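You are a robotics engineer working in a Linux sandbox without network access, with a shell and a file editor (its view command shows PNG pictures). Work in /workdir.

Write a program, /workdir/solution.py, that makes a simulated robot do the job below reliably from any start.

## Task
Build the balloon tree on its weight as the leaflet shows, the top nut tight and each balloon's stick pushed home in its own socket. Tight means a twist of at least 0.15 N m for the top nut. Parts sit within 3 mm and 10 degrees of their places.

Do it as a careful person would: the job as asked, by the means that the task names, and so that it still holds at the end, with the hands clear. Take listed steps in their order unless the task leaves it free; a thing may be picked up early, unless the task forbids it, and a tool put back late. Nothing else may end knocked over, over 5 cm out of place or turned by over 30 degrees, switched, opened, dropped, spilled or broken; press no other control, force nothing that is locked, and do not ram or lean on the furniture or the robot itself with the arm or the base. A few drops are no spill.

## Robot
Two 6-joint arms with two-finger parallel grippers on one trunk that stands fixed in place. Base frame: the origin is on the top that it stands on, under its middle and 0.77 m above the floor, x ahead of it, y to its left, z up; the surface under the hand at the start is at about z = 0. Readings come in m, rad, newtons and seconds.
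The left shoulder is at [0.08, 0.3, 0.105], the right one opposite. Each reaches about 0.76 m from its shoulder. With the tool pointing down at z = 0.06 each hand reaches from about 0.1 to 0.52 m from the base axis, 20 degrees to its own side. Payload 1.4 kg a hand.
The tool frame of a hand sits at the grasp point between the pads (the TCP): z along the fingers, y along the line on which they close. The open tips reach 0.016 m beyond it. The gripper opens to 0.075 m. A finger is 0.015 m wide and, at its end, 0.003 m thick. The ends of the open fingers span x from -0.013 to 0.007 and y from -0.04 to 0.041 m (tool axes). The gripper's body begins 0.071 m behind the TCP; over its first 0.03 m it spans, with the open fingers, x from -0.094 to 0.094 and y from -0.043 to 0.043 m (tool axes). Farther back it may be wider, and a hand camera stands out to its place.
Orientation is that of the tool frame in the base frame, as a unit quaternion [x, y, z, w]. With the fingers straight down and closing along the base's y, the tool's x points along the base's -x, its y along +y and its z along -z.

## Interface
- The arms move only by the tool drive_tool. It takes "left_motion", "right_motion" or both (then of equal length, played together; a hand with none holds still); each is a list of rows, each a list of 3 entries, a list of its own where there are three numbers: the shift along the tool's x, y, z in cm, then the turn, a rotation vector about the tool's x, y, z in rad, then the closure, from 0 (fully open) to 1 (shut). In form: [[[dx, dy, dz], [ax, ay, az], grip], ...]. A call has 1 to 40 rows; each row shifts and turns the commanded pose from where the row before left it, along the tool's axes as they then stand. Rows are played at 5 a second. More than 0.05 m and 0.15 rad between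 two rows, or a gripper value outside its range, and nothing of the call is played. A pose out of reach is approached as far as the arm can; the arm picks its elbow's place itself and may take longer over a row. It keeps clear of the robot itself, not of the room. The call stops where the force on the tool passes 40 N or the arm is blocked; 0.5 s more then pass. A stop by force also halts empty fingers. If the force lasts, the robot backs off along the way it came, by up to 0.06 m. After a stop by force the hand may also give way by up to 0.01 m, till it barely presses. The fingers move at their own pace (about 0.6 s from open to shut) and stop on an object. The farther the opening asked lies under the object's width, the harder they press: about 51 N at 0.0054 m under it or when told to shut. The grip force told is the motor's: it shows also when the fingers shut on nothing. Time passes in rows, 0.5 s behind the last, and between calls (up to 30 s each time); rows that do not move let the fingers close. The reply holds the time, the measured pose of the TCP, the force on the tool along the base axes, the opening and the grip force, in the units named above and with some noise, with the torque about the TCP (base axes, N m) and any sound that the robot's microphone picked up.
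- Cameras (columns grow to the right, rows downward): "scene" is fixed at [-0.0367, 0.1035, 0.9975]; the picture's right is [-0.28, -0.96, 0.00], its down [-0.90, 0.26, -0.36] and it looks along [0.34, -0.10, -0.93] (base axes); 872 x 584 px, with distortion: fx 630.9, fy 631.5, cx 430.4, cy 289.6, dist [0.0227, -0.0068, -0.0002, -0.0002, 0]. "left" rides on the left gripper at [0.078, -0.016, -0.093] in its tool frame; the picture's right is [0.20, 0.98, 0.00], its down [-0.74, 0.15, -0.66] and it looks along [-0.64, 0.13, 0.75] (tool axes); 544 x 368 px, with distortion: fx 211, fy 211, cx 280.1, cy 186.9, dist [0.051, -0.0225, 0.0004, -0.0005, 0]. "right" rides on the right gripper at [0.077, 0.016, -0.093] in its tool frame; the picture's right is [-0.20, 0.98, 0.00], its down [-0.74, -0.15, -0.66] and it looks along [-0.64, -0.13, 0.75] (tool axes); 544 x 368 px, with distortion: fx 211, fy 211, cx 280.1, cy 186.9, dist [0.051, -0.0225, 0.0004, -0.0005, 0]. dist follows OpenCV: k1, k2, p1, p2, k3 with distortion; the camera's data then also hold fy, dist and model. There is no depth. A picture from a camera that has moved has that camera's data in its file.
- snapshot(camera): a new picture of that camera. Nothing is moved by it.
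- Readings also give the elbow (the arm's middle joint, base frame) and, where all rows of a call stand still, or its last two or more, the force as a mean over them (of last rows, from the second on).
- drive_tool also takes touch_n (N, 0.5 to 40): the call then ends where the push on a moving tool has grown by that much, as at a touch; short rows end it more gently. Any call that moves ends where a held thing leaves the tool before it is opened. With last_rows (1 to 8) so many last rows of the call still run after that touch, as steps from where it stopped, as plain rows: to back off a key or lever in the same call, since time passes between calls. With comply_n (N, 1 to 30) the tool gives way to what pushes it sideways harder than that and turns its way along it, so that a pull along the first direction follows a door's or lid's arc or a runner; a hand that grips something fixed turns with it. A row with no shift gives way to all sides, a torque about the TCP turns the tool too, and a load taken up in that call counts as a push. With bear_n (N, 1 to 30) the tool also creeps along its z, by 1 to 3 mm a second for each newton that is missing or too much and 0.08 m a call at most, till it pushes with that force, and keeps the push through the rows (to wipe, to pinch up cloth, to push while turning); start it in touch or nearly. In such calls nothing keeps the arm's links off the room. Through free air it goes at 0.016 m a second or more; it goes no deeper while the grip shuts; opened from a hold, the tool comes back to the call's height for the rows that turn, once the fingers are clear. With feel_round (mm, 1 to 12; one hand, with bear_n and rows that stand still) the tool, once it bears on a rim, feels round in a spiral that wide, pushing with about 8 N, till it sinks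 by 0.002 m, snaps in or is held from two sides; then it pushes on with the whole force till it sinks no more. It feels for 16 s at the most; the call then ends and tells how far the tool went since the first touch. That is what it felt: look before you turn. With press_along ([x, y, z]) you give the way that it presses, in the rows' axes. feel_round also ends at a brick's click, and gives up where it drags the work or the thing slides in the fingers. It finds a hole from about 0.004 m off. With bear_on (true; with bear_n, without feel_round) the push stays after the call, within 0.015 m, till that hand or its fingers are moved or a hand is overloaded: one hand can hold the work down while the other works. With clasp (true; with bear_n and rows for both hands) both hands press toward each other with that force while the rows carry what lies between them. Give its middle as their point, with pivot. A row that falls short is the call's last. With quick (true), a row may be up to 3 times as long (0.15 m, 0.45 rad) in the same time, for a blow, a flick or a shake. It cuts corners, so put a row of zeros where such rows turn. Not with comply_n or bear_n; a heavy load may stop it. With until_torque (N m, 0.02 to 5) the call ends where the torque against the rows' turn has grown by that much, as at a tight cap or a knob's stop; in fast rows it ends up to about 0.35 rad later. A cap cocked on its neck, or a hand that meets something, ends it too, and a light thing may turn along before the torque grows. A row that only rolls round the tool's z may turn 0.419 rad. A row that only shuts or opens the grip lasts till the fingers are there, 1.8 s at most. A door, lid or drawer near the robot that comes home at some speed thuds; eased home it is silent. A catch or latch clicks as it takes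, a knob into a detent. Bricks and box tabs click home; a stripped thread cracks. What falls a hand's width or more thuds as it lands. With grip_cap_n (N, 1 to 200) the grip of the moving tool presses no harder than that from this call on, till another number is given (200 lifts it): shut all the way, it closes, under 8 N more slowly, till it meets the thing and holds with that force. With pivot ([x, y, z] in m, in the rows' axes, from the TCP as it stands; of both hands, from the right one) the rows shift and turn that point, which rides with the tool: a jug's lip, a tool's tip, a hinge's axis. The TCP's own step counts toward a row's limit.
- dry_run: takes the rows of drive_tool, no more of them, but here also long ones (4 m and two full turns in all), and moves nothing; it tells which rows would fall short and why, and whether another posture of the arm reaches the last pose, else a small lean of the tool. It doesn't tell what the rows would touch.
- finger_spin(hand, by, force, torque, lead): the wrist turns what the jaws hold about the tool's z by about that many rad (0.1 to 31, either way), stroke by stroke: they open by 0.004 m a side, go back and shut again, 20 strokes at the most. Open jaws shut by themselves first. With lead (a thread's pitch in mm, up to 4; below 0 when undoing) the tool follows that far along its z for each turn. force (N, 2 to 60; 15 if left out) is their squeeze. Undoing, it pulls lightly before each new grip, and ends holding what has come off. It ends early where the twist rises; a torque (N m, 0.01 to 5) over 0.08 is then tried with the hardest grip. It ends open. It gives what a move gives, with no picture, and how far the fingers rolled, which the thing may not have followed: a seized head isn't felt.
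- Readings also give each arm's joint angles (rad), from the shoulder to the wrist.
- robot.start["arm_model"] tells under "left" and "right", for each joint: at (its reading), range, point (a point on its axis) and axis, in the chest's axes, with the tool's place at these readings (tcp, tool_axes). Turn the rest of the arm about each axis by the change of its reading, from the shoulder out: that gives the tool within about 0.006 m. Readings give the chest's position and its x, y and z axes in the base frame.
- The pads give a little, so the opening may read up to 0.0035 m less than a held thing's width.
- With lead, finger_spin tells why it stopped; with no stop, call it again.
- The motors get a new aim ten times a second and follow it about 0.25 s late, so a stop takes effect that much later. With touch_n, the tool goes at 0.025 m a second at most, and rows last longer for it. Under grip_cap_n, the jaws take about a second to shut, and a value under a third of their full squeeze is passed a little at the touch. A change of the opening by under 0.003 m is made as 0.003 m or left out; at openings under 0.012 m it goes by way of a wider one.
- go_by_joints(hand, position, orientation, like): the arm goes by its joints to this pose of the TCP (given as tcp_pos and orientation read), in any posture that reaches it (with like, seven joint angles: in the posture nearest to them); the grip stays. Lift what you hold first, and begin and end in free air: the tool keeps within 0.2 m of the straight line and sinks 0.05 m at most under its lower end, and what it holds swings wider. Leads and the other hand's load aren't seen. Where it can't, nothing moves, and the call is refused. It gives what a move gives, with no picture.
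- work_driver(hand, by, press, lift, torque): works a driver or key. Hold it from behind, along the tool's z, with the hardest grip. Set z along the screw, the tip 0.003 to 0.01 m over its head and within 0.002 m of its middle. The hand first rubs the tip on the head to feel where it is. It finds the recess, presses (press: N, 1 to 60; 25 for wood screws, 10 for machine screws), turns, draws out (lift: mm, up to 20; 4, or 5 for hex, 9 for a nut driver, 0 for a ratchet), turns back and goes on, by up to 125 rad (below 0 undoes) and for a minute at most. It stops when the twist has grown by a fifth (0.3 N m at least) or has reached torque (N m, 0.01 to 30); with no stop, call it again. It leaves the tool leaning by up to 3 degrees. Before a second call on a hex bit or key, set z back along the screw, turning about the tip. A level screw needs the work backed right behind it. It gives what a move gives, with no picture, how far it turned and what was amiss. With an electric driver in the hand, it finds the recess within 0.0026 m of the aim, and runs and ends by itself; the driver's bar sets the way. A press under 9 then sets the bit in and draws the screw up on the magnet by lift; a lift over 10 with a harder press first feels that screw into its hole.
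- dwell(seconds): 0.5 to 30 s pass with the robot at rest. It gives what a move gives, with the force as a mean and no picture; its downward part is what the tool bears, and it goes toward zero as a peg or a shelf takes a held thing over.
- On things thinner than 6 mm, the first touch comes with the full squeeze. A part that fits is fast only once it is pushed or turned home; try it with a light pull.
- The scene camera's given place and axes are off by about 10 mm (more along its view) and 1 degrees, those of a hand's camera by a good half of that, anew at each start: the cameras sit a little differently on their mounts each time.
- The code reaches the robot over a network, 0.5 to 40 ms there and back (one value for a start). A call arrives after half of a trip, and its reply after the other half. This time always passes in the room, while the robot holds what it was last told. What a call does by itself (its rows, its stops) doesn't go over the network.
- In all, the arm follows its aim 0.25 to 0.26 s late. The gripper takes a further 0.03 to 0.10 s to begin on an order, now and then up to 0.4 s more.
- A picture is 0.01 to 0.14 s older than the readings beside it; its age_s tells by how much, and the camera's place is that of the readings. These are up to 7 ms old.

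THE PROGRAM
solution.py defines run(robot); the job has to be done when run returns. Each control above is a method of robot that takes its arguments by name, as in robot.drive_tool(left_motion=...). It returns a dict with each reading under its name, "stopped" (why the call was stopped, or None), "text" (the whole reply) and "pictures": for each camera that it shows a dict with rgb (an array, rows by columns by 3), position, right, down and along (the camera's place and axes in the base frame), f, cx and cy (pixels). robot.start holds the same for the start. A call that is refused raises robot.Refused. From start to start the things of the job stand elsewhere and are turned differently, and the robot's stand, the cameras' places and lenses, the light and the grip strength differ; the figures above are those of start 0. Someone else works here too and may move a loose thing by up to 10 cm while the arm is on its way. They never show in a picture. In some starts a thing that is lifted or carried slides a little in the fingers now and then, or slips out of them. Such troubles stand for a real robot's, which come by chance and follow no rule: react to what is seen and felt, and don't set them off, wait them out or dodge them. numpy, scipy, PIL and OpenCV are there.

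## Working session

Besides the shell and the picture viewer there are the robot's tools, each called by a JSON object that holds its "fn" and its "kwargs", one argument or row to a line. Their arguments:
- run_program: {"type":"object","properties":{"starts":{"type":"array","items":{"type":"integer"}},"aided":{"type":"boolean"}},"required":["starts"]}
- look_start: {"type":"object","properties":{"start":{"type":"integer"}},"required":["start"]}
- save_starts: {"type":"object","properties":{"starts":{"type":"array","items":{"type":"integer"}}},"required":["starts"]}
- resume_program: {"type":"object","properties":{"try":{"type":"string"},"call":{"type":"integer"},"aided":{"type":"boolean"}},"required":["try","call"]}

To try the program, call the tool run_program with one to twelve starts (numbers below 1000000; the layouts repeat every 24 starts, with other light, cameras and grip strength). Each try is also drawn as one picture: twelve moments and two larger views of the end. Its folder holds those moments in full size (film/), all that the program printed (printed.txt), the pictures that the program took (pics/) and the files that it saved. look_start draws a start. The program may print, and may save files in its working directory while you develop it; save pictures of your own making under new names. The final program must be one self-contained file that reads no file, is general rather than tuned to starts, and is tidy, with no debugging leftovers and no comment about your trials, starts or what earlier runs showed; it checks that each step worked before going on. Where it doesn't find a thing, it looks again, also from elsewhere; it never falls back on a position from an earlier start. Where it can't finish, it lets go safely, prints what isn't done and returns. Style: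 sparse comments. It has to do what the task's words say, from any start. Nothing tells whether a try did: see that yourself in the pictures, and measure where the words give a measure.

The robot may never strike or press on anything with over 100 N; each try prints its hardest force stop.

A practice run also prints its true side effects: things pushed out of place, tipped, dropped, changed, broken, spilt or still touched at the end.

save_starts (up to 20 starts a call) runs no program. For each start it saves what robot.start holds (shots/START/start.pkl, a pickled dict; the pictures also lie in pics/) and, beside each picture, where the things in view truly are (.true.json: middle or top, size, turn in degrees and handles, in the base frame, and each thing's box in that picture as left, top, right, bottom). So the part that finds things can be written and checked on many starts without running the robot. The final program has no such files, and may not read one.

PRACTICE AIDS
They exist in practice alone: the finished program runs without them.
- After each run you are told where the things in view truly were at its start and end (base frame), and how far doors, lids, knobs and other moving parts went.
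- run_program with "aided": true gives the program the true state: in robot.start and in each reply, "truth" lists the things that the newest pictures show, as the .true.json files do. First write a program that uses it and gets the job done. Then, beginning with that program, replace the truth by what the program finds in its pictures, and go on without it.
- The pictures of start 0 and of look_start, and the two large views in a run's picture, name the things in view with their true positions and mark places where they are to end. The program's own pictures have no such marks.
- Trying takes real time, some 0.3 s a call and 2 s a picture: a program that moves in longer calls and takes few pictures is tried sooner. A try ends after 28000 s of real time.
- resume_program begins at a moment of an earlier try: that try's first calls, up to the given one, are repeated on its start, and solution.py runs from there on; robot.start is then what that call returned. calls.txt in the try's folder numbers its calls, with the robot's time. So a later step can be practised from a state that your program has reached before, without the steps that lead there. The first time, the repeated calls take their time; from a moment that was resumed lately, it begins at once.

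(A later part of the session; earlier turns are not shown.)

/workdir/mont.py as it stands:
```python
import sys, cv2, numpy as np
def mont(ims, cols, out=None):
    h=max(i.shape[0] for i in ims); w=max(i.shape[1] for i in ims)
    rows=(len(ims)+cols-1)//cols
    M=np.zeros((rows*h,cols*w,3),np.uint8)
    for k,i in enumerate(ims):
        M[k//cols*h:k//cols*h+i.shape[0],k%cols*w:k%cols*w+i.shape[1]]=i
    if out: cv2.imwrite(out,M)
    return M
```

View /workdir/v/a.png

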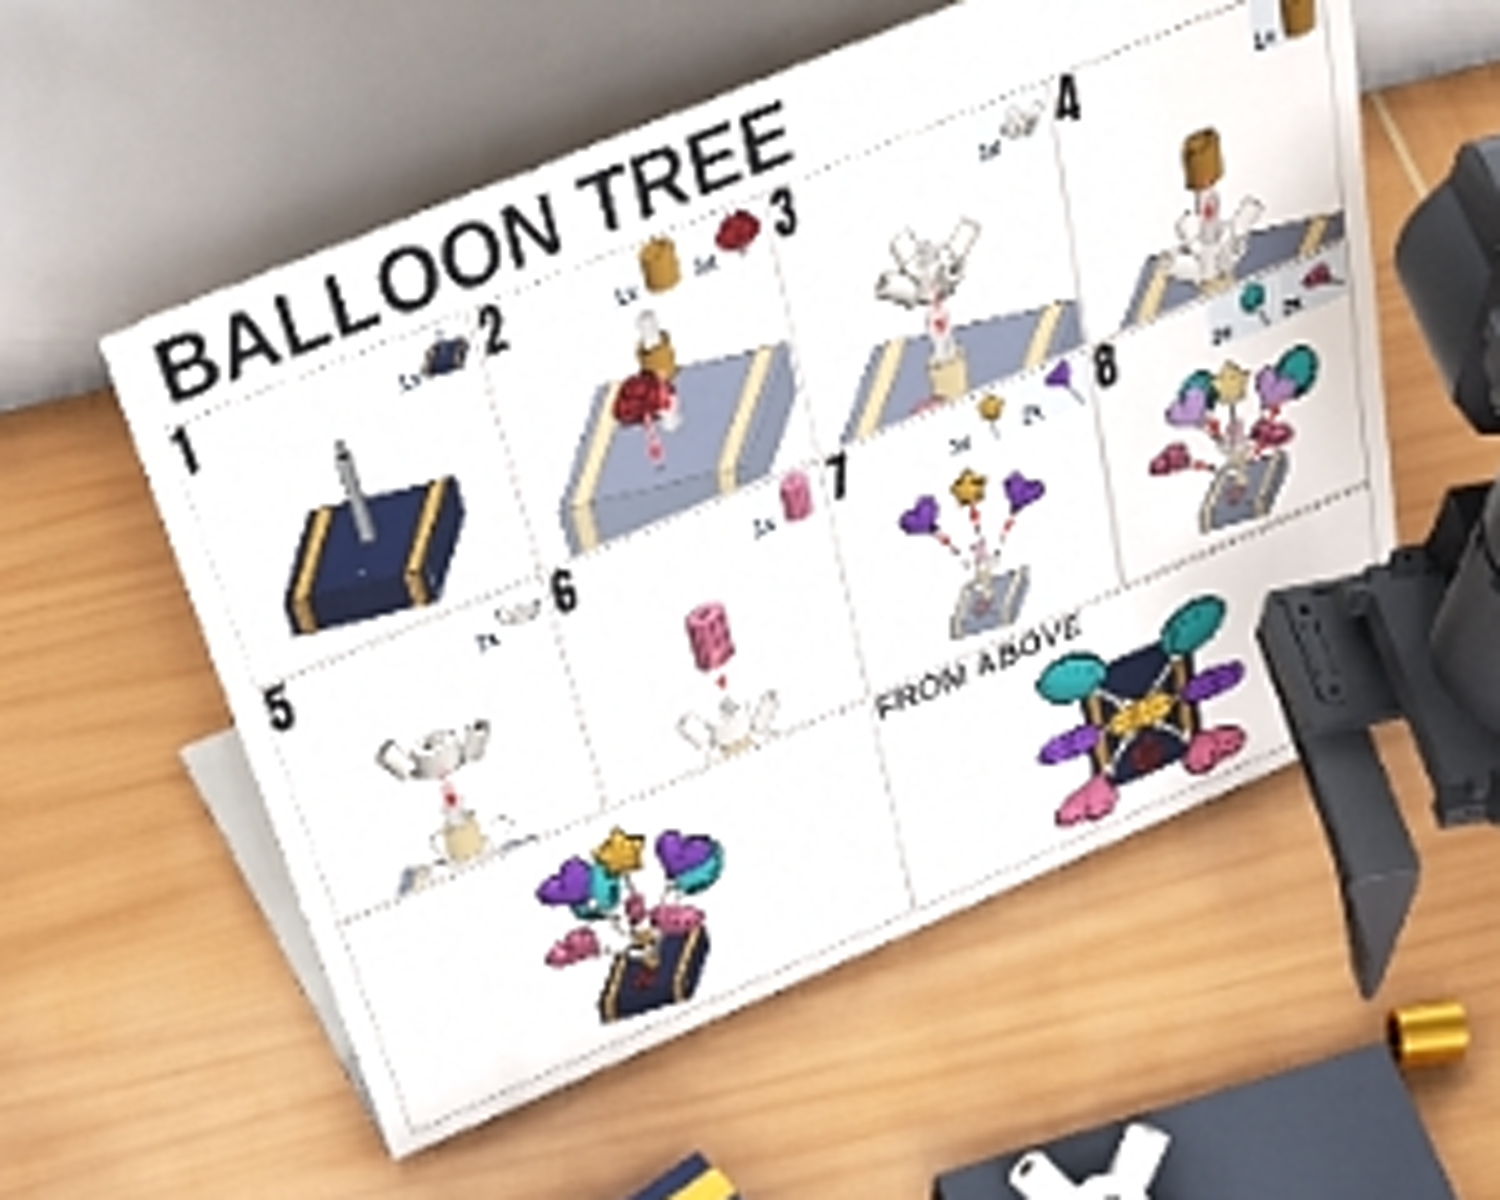

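View /workdir/v/b.png

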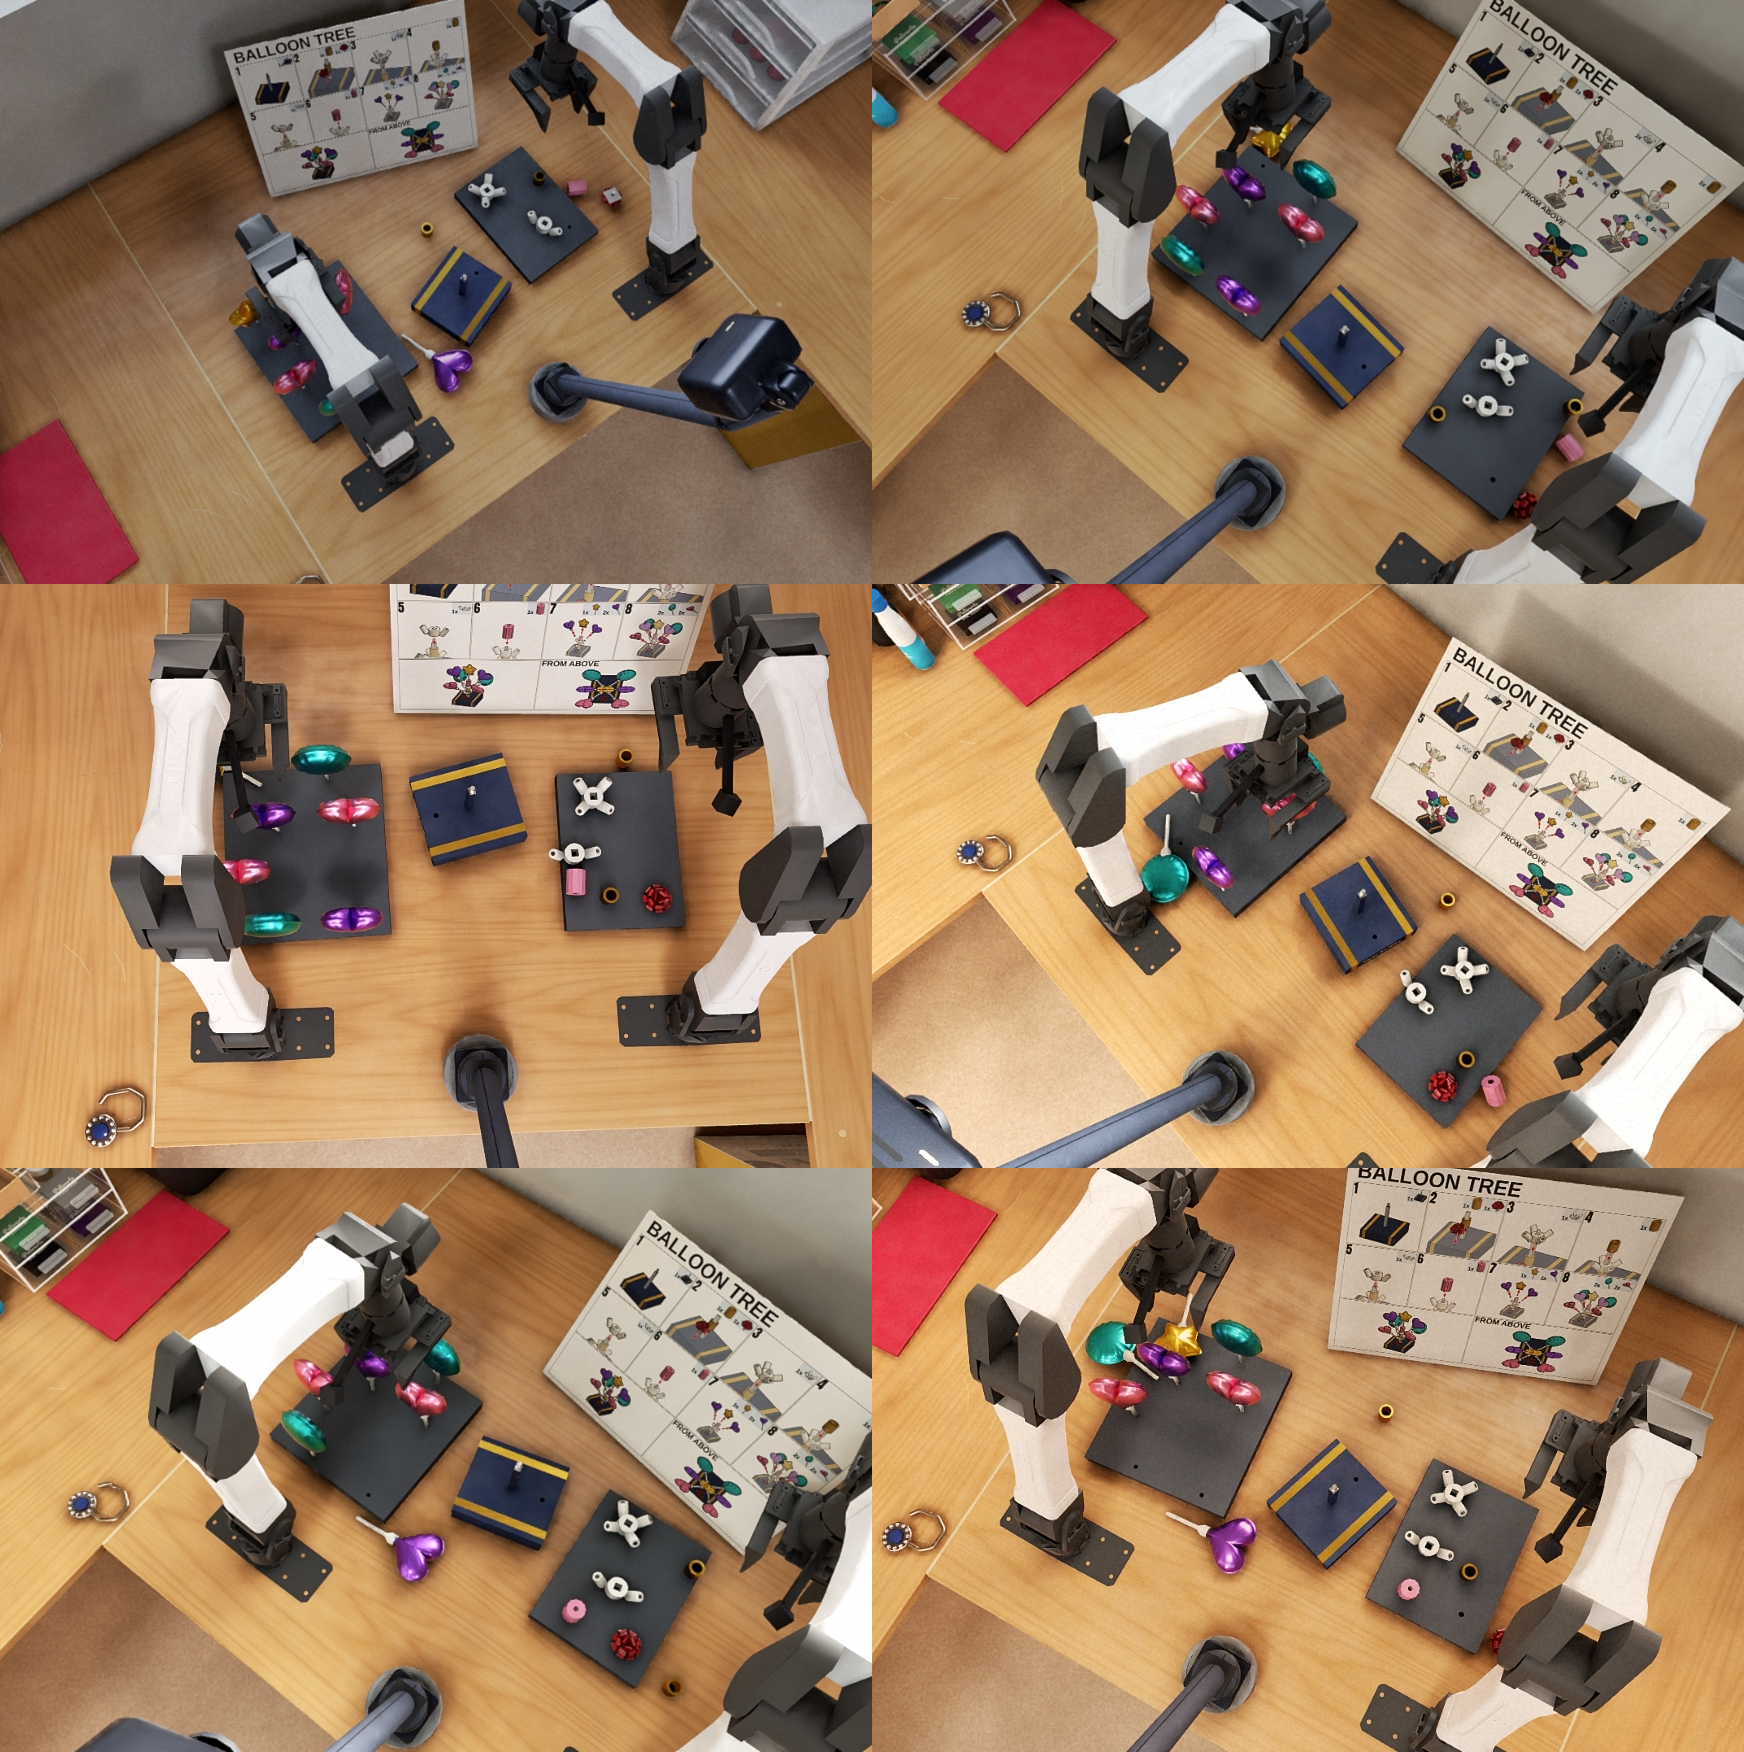

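```bash
cd /workdir; python3 -c "
import json,pickle
for s in range(24):
    d=pickle.load(open(f'shots/{s}/start.pkl','rb'))
    T={}
    for c in ['scene','left','right']:
        for t in json.load(open(f'shots/{s}/pics/000_{c}.true.json'))['things']:
            T[(t['name'],tuple(t['centre']))]=t
    print('==',s,len(T),'cam',d['pictures']['scene']['position'],d['pictures']['scene']['f'],d['left_tcp_pos'],d['right_tcp_pos'])
    for k in sorted(T):
        t=T[k]
        if 'balloon' in t['name'] and t['tilt']<6 and t['name'] not in('balloon weight','balloon block'): continue
        print('   ',t['name'][:14].ljust(14),t['centre'],t['yaw'],t['tilt'])
"
```

```text
== 0 16 cam [-0.0367  0.1035  0.9975] 630.9 [0.3982, 0.296, 0.1355] [0.3977, -0.2948, 0.1304]
    balloon block  [0.31, 0.238, 0.011] -86.0 0
    balloon weight [0.358, -0.004, 0.064] 22.0 0
    four-socket hu [0.381, -0.173, 0.032] -88.0 0
    hub board      [0.307, -0.212, 0.009] -88.0 0
    pegged bow     [0.281, -0.364, 0.018] -58.0 129
    spacer sleeve  [0.231, -0.2, 0.03] -76.0 0
    spacer sleeve  [0.426, -0.311, 0.011] -8.0 90
    teal round bal [0.445, 0.217, 0.034] 135.0 83
    top nut        [0.32, -0.419, 0.013] -88.0 90
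    two-socket hub [0.233, -0.148, 0.031] 161.0 0
== 1 16 cam [-0.0976  0.3595  1.3848] 779.6 [0.3071, 0.2952, 0.1474] [0.3975, -0.2938, 0.125]
    balloon block  [0.302, 0.294, 0.011] -87.0 0
    balloon weight [0.243, 0.037, 0.064] 21.0 0
    four-socket hu [0.385, -0.123, 0.032] -87.0 0
    hub board      [0.313, -0.164, 0.009] -87.0 0
    pegged bow     [0.244, -0.319, 0.02] 79.0 180
    purple heart b [0.183, 0.144, 0.011] 110.0 83
    spacer sleeve  [0.351, -0.222, 0.03] 69.0 0
    spacer sleeve  [0.39, 0.013, 0.012] 105.0 0
    top nut        [0.299, -0.277, 0.013] -27.0 90
    two-socket hub [0.268, -0.172, 0.031] 20.0 4
== 2 16 cam [ 0.0208 -0.0836  1.0314] 670.8 [0.3972, 0.2942, 0.131] [0.3981, -0.2939, 0.1247]
    balloon block  [0.31, 0.246, 0.011] -90.0 0
    balloon weight [0.252, 0.028, 0.064] -9.0 0
    four-socket hu [0.38, -0.181, 0.032] -90.0 0
    gold star ball [0.471, 0.365, 0.012] -173.0 82
    hub board      [0.305, -0.218, 0.009] -90.0 0
    pegged bow     [0.229, -0.318, 0.016] 63.0 39
    spacer sleeve  [0.254, -0.146, 0.03] -49.0 0
    spacer sleeve  [0.386, -0.297, 0.03] -2.0 0
    top nut        [0.339, -0.327, 0.013] -107.0 90
    two-socket hub [0.31, -0.197, 0.031] -67.0 0
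== 3 16 cam [0.1106 0.0658 1.0452] 743.6 [0.3978, 0.2946, 0.127] [0.3972, -0.2944, 0.1214]
    balloon block  [0.315, 0.236, 0.011] -88.0 0
    balloon weight [0.371, 0.0, 0.064] -166.0 0
    four-socket hu [0.38, -0.181, 0.032] -90.0 0
    gold star ball [0.449, 0.351, 0.021] 145.0 100
    hub board      [0.305, -0.218, 0.009] -90.0 0
    pegged bow     [0.23, -0.263, 0.025] -90.0 0
    spacer sleeve  [0.235, -0.194, 0.03] 77.0 0
    spacer sleeve  [0.443, -0.237, 0.012] 152.0 0
    top nut        [0.257, -0.148, 0.031] -5.0 90
    two-socket hub [0.298, -0.149, 0.03] 91.0 2
== 4 16 cam [ 0.0564 -0.1123  1.0104] 660.2 [0.2985, 0.242, 0.1194] [0.398, -0.2938, 0.1262]
    balloon block  [0.311, 0.296, 0.011] -90.0 0
    balloon weight [0.329, 0.049, 0.064] -13.0 0
    four-socket hu [0.38, -0.127, 0.032] -87.0 0
    gold star ball [0.402, 0.317, 0.034] -159.0 82
    hub board      [0.307, -0.168, 0.009] -87.0 0
    pegged bow     [0.235, -0.217, 0.025] -87.0 0
    spacer sleeve  [0.284, -0.215, 0.03] -177.0 0
    spacer sleeve  [0.449, -0.033, 0.012] -147.0 0
    teal round bal [0.169, 0.33, 0.021] -45.0 98
    top nut        [0.284, -0.272, 0.021] -87.0 128
    two-socket hub [0.303, -0.1, 0.03] 79.0 1
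== 5 16 cam [-0.0333 -0.0745  1.0236] 695.0 [0.3345, 0.2886, 0.1528] [0.3986, -0.2941, 0.1247]
    balloon block  [0.316, 0.294, 0.011] -91.0 0
    balloon weight [0.338, 0.057, 0.064] 14.0 0
    four-socket hu [0.393, -0.11, 0.032] -89.0 0
    hub board      [0.319, -0.148, 0.009] -89.0 0
    pegged bow     [0.245, -0.195, 0.025] -89.0 0
    purple heart b [0.176, 0.154, 0.011] 2.0 83
    spacer sleeve  [0.237, -0.275, 0.012] -51.0 0
    spacer sleeve  [0.392, -0.22, 0.03] 57.0 0
    top nut        [0.238, -0.113, 0.035] -89.0 0
    two-socket hub [0.303, -0.145, 0.031] 100.0 0
== 6 16 cam [ 0.0807 -0.0952  1.0402] 702.8 [0.3978, 0.2939, 0.1302] [0.3972, -0.2934, 0.1244]
    balloon block  [0.306, 0.23, 0.011] -85.0 0
    balloon weight [0.283, -0.025, 0.064] 71.0 0
    four-socket hu [0.377, -0.175, 0.032] -89.0 0
    gold star ball [0.416, 0.307, 0.034] -71.0 81
    hub board      [0.303, -0.213, 0.009] -89.0 0
    pegged bow     [0.22, -0.327, 0.02] -142.0 0
    purple heart b [0.161, 0.118, 0.012] 4.0 83
    spacer sleeve  [0.284, -0.241, 0.03] 12.0 0
    spacer sleeve  [0.448, -0.032, 0.012] 81.0 0
    teal round bal [0.342, 0.368, 0.022] 167.0 99
    top nut        [0.222, -0.177, 0.035] -89.0 0
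    two-socket hub [0.291, -0.176, 0.031] -89.0 4
== 7 16 cam [0.0624 0.0487 1.055 ] 766.4 [0.397, 0.2964, 0.1349] [0.3975, -0.2933, 0.1298]
    balloon block  [0.328, 0.243, 0.011] -94.0 0
    balloon weight [0.265, 0.006, 0.064] -119.0 0
    four-socket hu [0.38, -0.201, 0.032] -98.0 0
    hub board      [0.301, -0.227, 0.009] -98.0 0
    pegged bow     [0.22, -0.261, 0.025] -98.0 0
    spacer sleeve  [0.303, -0.353, 0.011] -11.0 90
    spacer sleeve  [0.425, -0.028, 0.012] 179.0 0
    teal round bal [0.376, 0.373, 0.022] -157.0 99
    top nut        [0.357, -0.344, 0.013] -25.0 90
    two-socket hub [0.298, -0.15, 0.03] 95.0 2
== 8 16 cam [ 0.0159 -0.0652  1.0539] 695.8 [0.3978, 0.2947, 0.13] [0.397, -0.294, 0.1245]
    balloon block  [0.306, 0.229, 0.011] -90.0 0
    balloon weight [0.247, 0.006, 0.064] -15.0 0
    four-socket hu [0.382, -0.162, 0.032] -87.0 0
    gold star ball [0.418, 0.23, 0.034] 17.0 82
    hub board      [0.309, -0.203, 0.009] -87.0 0
    pegged bow     [0.229, -0.328, 0.02] -70.0 0
    spacer sleeve  [0.226, -0.168, 0.03] 140.0 0
    spacer sleeve  [0.374, -0.043, 0.012] -32.0 0
    teal round bal [0.485, -0.1, 0.012] 1.0 83
    top nut        [0.229, -0.247, 0.031] 6.0 90
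    two-socket hub [0.316, -0.276, 0.031] -142.0 3
== 9 16 cam [-0.1728 -0.7465  0.3672] 752.8 [0.3975, 0.294, 0.1301] [0.3986, -0.2938, 0.1091]
    balloon block  [0.31, 0.196, 0.011] -90.0 0
    balloon weight [0.278, -0.084, 0.064] -9.0 0
    four-socket hu [0.38, -0.231, 0.032] -90.0 0
    gold star ball [0.41, 0.213, 0.034] 88.0 81
    hub board      [0.305, -0.268, 0.009] -90.0 0
    pegged bow     [0.23, -0.313, 0.025] -90.0 0
    purple heart b [0.137, 0.057, 0.011] -22.0 83
    spacer sleeve  [0.369, -0.294, 0.03] 99.0 0
    spacer sleeve  [0.442, -0.33, 0.012] -81.0 0
    teal round bal [0.185, 0.354, 0.012] 96.0 83
    teal round bal [0.446, 0.114, 0.034] 76.0 83
    top nut        [0.325, -0.313, 0.031] -22.0 90
    two-socket hub [0.294, -0.231, 0.031] -90.0 4
== 10 16 cam [0.0683 0.1651 1.0331] 571.2 [0.3984, 0.2932, 0.1375] [0.3982, -0.2947, 0.1199]
    balloon block  [0.287, 0.225, 0.011] -84.0 0
    balloon weight [0.267, -0.015, 0.064] -16.0 0
    four-socket hu [0.402, -0.183, 0.032] -95.0 0
    hub board      [0.324, -0.213, 0.009] -95.0 0
    pegged bow     [0.29, -0.327, 0.02] -113.0 0
    spacer sleeve  [0.354, -0.354, 0.011] -9.0 90
    spacer sleeve  [0.396, -0.075, 0.012] -121.0 0
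    top nut        [0.24, -0.191, 0.031] 11.0 90
    two-socket hub [0.316, -0.175, 0.031] -95.0 4
== 11 16 cam [-0.2748  0.5495  0.505 ] 779.6 [0.3972, 0.2937, 0.1312] [0.3978, -0.2942, 0.1251]
    balloon block  [0.303, 0.196, 0.011] -91.0 0
    balloon weight [0.297, -0.041, 0.064] 10.0 0
    four-socket hu [0.392, -0.231, 0.032] -90.0 0
    gold star ball [0.412, 0.261, 0.034] 177.0 81
    hub board      [0.317, -0.267, 0.009] -90.0 0
    pegged bow     [0.261, -0.378, 0.02] 120.0 0
    spacer sleeve  [0.334, -0.327, 0.03] 45.0 0
    spacer sleeve  [0.372, -0.166, 0.011] -6.0 90
    top nut        [0.237, -0.23, 0.035] -90.0 0
    two-socket hub [0.298, -0.21, 0.031] -122.0 0
== 12 16 cam [0.0897 0.0211 1.0324] 749.7 [0.3965, 0.2957, 0.1249] [0.398, -0.2948, 0.1191]
    balloon block  [0.312, 0.243, 0.011] -91.0 0
    balloon weight [0.311, -0.032, 0.064] -1.0 0
    four-socket hu [0.387, -0.205, 0.032] -93.0 0
    hub board      [0.311, -0.239, 0.009] -93.0 0
    pegged bow     [0.233, -0.28, 0.025] -93.0 0
    purple heart b [0.213, 0.113, 0.021] -75.0 98
    spacer sleeve  [0.346, -0.281, 0.03] 26.0 0
    spacer sleeve  [0.427, -0.021, 0.012] -157.0 0
    teal round bal [0.152, 0.281, 0.012] -21.0 83
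    top nut        [0.258, -0.213, 0.031] -67.0 90
    two-socket hub [0.301, -0.201, 0.031] -93.0 4
== 13 16 cam [-0.0578  0.0525  1.0077] 779.6 [0.3984, 0.2938, 0.1294] [0.3982, -0.2946, 0.1297]
    balloon block  [0.31, 0.246, 0.011] -90.0 0
    balloon weight [0.362, -0.001, 0.064] -37.0 0
    four-socket hu [0.38, -0.181, 0.032] -90.0 0
    gold star ball [0.412, 0.3, 0.034] 77.0 81
    hub board      [0.305, -0.218, 0.009] -90.0 0
    pegged bow     [0.23, -0.263, 0.025] -90.0 0
    spacer sleeve  [0.22, -0.322, 0.012] -40.0 0
    spacer sleeve  [0.475, -0.264, 0.012] 161.0 180
    teal round bal [0.154, 0.299, 0.012] 23.0 83
    top nut        [0.295, -0.33, 0.013] -77.0 90
    two-socket hub [0.262, -0.163, 0.031] 70.0 0
== 14 16 cam [-0.5036  0.6519  0.6987] 718.6 [0.3984, 0.2968, 0.1358] [0.3973, -0.2937, 0.1308]
    balloon block  [0.309, 0.246, 0.011] -90.0 0
    balloon weight [0.256, -0.021, 0.064] 106.0 0
    four-socket hu [0.38, -0.181, 0.032] -90.0 0
    hub board      [0.305, -0.218, 0.009] -90.0 0
    pegged bow     [0.255, -0.328, 0.02] 36.0 0
    spacer sleeve  [0.305, -0.263, 0.03] -90.0 0
    spacer sleeve  [0.391, -0.118, 0.012] -7.0 0
    teal round bal [0.182, 0.66, 0.014] 11.0 87
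    teal round bal [0.425, -0.055, 0.012] -167.0 83
    top nut        [0.225, -0.181, 0.035] -90.0 0
    two-socket hub [0.294, -0.181, 0.031] -90.0 4
== 15 16 cam [-0.1841  0.4803  0.7764] 779.6 [0.398, 0.2944, 0.1234] [0.3974, -0.2943, 0.1072]
    balloon block  [0.31, 0.246, 0.011] -90.0 0
    balloon weight [0.317, -0.02, 0.064] -1.0 0
    four-socket hu [0.393, -0.205, 0.032] -93.0 0
    gold star ball [0.365, 0.316, 0.034] 53.0 82
    hub board      [0.317, -0.239, 0.009] -93.0 0
    pegged bow     [0.24, -0.28, 0.025] -93.0 0
    purple heart b [0.13, 0.048, 0.02] -56.0 97
    spacer sleeve  [0.346, -0.29, 0.03] -82.0 0
    spacer sleeve  [0.411, -0.051, 0.012] -173.0 0
    top nut        [0.327, -0.341, 0.013] -109.0 90
    two-socket hub [0.316, -0.221, 0.031] -126.0 0
== 16 16 cam [-0.1544  0.6896  1.0549] 779.6 [0.3977, 0.294, 0.1288] [0.3977, -0.294, 0.1288]
    balloon block  [0.316, 0.21, 0.011] -80.0 0
    balloon weight [0.32, -0.019, 0.064] -179.0 0
    four-socket hu [0.375, -0.213, 0.032] -88.0 0
    hub board      [0.302, -0.253, 0.009] -88.0 0
    pegged bow     [0.229, -0.301, 0.025] -88.0 0
    purple heart b [0.131, 0.097, 0.011] -63.0 83
    spacer sleeve  [0.275, -0.352, 0.012] 127.0 0
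    spacer sleeve  [0.433, -0.323, 0.012] 11.0 0
    top nut        [0.22, -0.219, 0.035] -88.0 0
    two-socket hub [0.289, -0.216, 0.031] -88.0 4
== 17 16 cam [-0.1625  0.619   1.1691] 779.6 [0.3963, 0.2959, 0.1349] [0.3949, -0.2938, 0.1354]
    balloon block  [0.308, 0.237, 0.011] -90.0 0
    balloon weight [0.312, 0.009, 0.064] -91.0 0
    four-socket hu [0.38, -0.181, 0.032] -90.0 0
    hub board      [0.305, -0.218, 0.009] -90.0 0
    pegged bow     [0.333, -0.323, 0.017] -6.0 37
    spacer sleeve  [0.294, -0.174, 0.03] -9.0 0
    spacer sleeve  [0.44, -0.125, 0.012] -157.0 0
    teal round bal [0.492, -0.059, 0.014] 6.0 88
    top nut        [0.285, -0.224, 0.031] 86.0 90
    two-socket hub [0.211, -0.339, 0.014] 151.0 90
== 18 16 cam [0.0426 0.0475 1.0121] 695.9 [0.397, 0.2957, 0.1379] [0.3976, -0.2943, 0.1156]
    balloon block  [0.308, 0.246, 0.011] -90.0 0
    balloon weight [0.3, 0.014, 0.064] 169.0 0
    four-socket hu [0.38, -0.181, 0.032] -90.0 0
    hub board      [0.305, -0.218, 0.009] -90.0 0
    pegged bow     [0.23, -0.263, 0.025] -90.0 0
    purple heart b [0.169, 0.139, 0.021] -22.0 98
    spacer sleeve  [0.331, -0.326, 0.012] -163.0 0
    spacer sleeve  [0.429, -0.061, 0.012] 125.0 0
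    teal round bal [0.517, -0.041, 0.012] 31.0 83
    top nut        [0.29, -0.212, 0.031] 90.0 90
    two-socket hub [0.292, -0.14, 0.031] -7.0 0
== 19 16 cam [-0.5321  0.6033  0.8424] 779.6 [0.3977, 0.2943, 0.1229] [0.3976, -0.2943, 0.1171]
    balloon block  [0.31, 0.196, 0.011] -90.0 0
    balloon weight [0.245, -0.05, 0.064] -78.0 0
    four-socket hu [0.38, -0.231, 0.032] -90.0 0
    gold star ball [0.362, 0.272, 0.034] 73.0 82
    hub board      [0.305, -0.268, 0.009] -90.0 0
    pegged bow     [0.224, -0.373, 0.02] 64.0 0
    spacer sleeve  [0.287, -0.352, 0.03] -160.0 0
    spacer sleeve  [0.408, -0.12, 0.012] 153.0 0
    teal round bal [0.386, -0.118, 0.013] 29.0 85
    top nut        [0.229, -0.284, 0.031] 86.0 90
    two-socket hub [0.294, -0.231, 0.031] -90.0 4
== 20 16 cam [-0.0435 -0.1049  1.0368] 735.7 [0.3883, 0.2201, 0.127] [0.3977, -0.2942, 0.1218]
    balloon block  [0.302, 0.243, 0.011] -91.0 0
    balloon weight [0.258, -0.003, 0.064] -36.0 0
    four-socket hu [0.388, -0.164, 0.032] -89.0 0
    hub board      [0.313, -0.202, 0.009] -89.0 0
    pegged bow     [0.242, -0.321, 0.02] -134.0 0
    spacer sleeve  [0.361, -0.221, 0.03] 77.0 0
    spacer sleeve  [0.443, -0.306, 0.012] -136.0 0
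    teal round bal [0.292, 0.068, 0.04] 121.0 119
    top nut        [0.256, -0.186, 0.031] -100.0 90
    two-socket hub [0.302, -0.165, 0.031] -89.0 4
== 21 16 cam [-0.0732  0.1897  1.3811] 779.6 [0.3045, 0.2415, 0.1307] [0.3981, -0.2938, 0.111]
    balloon block  [0.307, 0.285, 0.011] -89.0 0
    balloon weight [0.306, 0.058, 0.064] -51.0 0
    four-socket hu [0.38, -0.131, 0.032] -90.0 0
    hub board      [0.305, -0.168, 0.009] -90.0 0
    pegged bow     [0.23, -0.213, 0.025] -90.0 0
    spacer sleeve  [0.282, -0.089, 0.03] -60.0 0
    spacer sleeve  [0.45, -0.157, 0.012] -151.0 0
    top nut        [0.257, -0.301, 0.013] -63.0 90
    two-socket hub [0.356, -0.242, 0.03] 74.0 2
== 22 16 cam [-0.3406  0.3921  0.7061] 779.6 [0.3972, 0.2969, 0.1321] [0.3977, -0.2933, 0.127]
    balloon block  [0.309, 0.231, 0.011] -94.0 0
    balloon weight [0.254, -0.032, 0.064] 83.0 0
    four-socket hu [0.375, -0.179, 0.032] -86.0 0
    hub board      [0.302, -0.221, 0.009] -86.0 0
    pegged bow     [0.357, -0.317, 0.016] 117.0 39
    purple heart b [0.149, 0.077, 0.012] -3.0 83
    spacer sleeve  [0.305, -0.266, 0.03] -86.0 0
    spacer sleeve  [0.396, -0.055, 0.012] 157.0 0
    top nut        [0.247, -0.173, 0.031] -161.0 90
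    two-socket hub [0.227, -0.286, 0.031] -2.0 0
== 23 16 cam [-0.2322  0.4885  0.6544] 739.1 [0.3972, 0.2933, 0.1377] [0.3974, -0.2941, 0.1266]
    balloon block  [0.31, 0.196, 0.011] -90.0 0
    balloon weight [0.258, -0.026, 0.064] 9.0 0
    four-socket hu [0.38, -0.231, 0.032] -90.0 0
    hub board      [0.305, -0.268, 0.009] -90.0 0
    pegged bow     [0.316, -0.401, 0.018] -53.0 129
    spacer sleeve  [0.299, -0.287, 0.03] -138.0 0
    spacer sleeve  [0.414, -0.289, 0.03] 45.0 0
    teal round bal [0.165, 0.172, 0.034] 81.0 83
    top nut        [0.228, -0.383, 0.013] -130.0 90
    two-socket hub [0.275, -0.198, 0.03] 90.0 2
```

{"fn": "look_start", "kwargs": {
  "start": 3
}}

```text
t: 0.0
left_tcp_pos: [0.3978, 0.2946, 0.127]
left_orientation: [-0.003, 1.0, -0.005, -0.002]
left_ft_force: [-0.1, -0.2, 0.2]
left_wrist_torque: [0.0, 0.02, 0.0]
left_finger_gap: 0.0749
left_grip_force: 0.0
left_joint angles: [0.009, 0.436, 0.0, 1.285, 1.424, 1.56, 0.014]
left_elbow: [0.192, 0.299, 0.3441]
right_tcp_pos: [0.3972, -0.2944, 0.1214]
right_orientation: [0.004, 1.0, 0.005, -0.003]
right_ft_force: [-0.5, 0.9, -0.1]
right_wrist_torque: [0.0, 0.01, 0.03]
right_finger_gap: 0.0749
right_grip_force: 0.0
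right_joint angles: [0.009, 0.433, 0.0, 1.312, 1.401, 1.56, 0.016]
right_elbow: [0.1911, -0.2989, 0.3451]
chest position: [0.0, 0.0002, 0.1048]
chest axes: [[1.0, 0.0, 0.0], [0.0, 1.0, 0.0], [0.0, 0.0, 1.0]]
pictures: runs/003_start3/pics/000_scene.png, runs/003_start3/pics/000_right.png, runs/003_start3/pics/000_left.png
```

View /workdir/runs/003_start3/pics/000_scene.png

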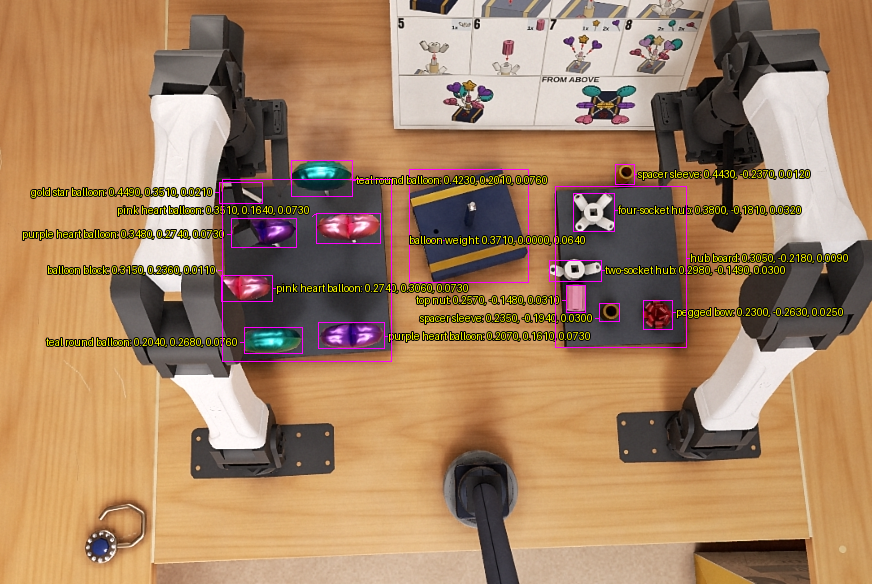

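```bash
cd /workdir; python3 -c "
from mont import *
mont([cv2.imread(f'shots/{s}/pics/000_scene.png') for s in range(7,13)],2,'v/a.png')
mont([cv2.imread(f'shots/{s}/pics/000_scene.png') for s in range(13,19)],2,'v/b.png')
mont([cv2.imread(f'shots/{s}/pics/000_scene.png') for s in range(19,25)],2,'v/c.png')
"
```

```text
(no output)
```

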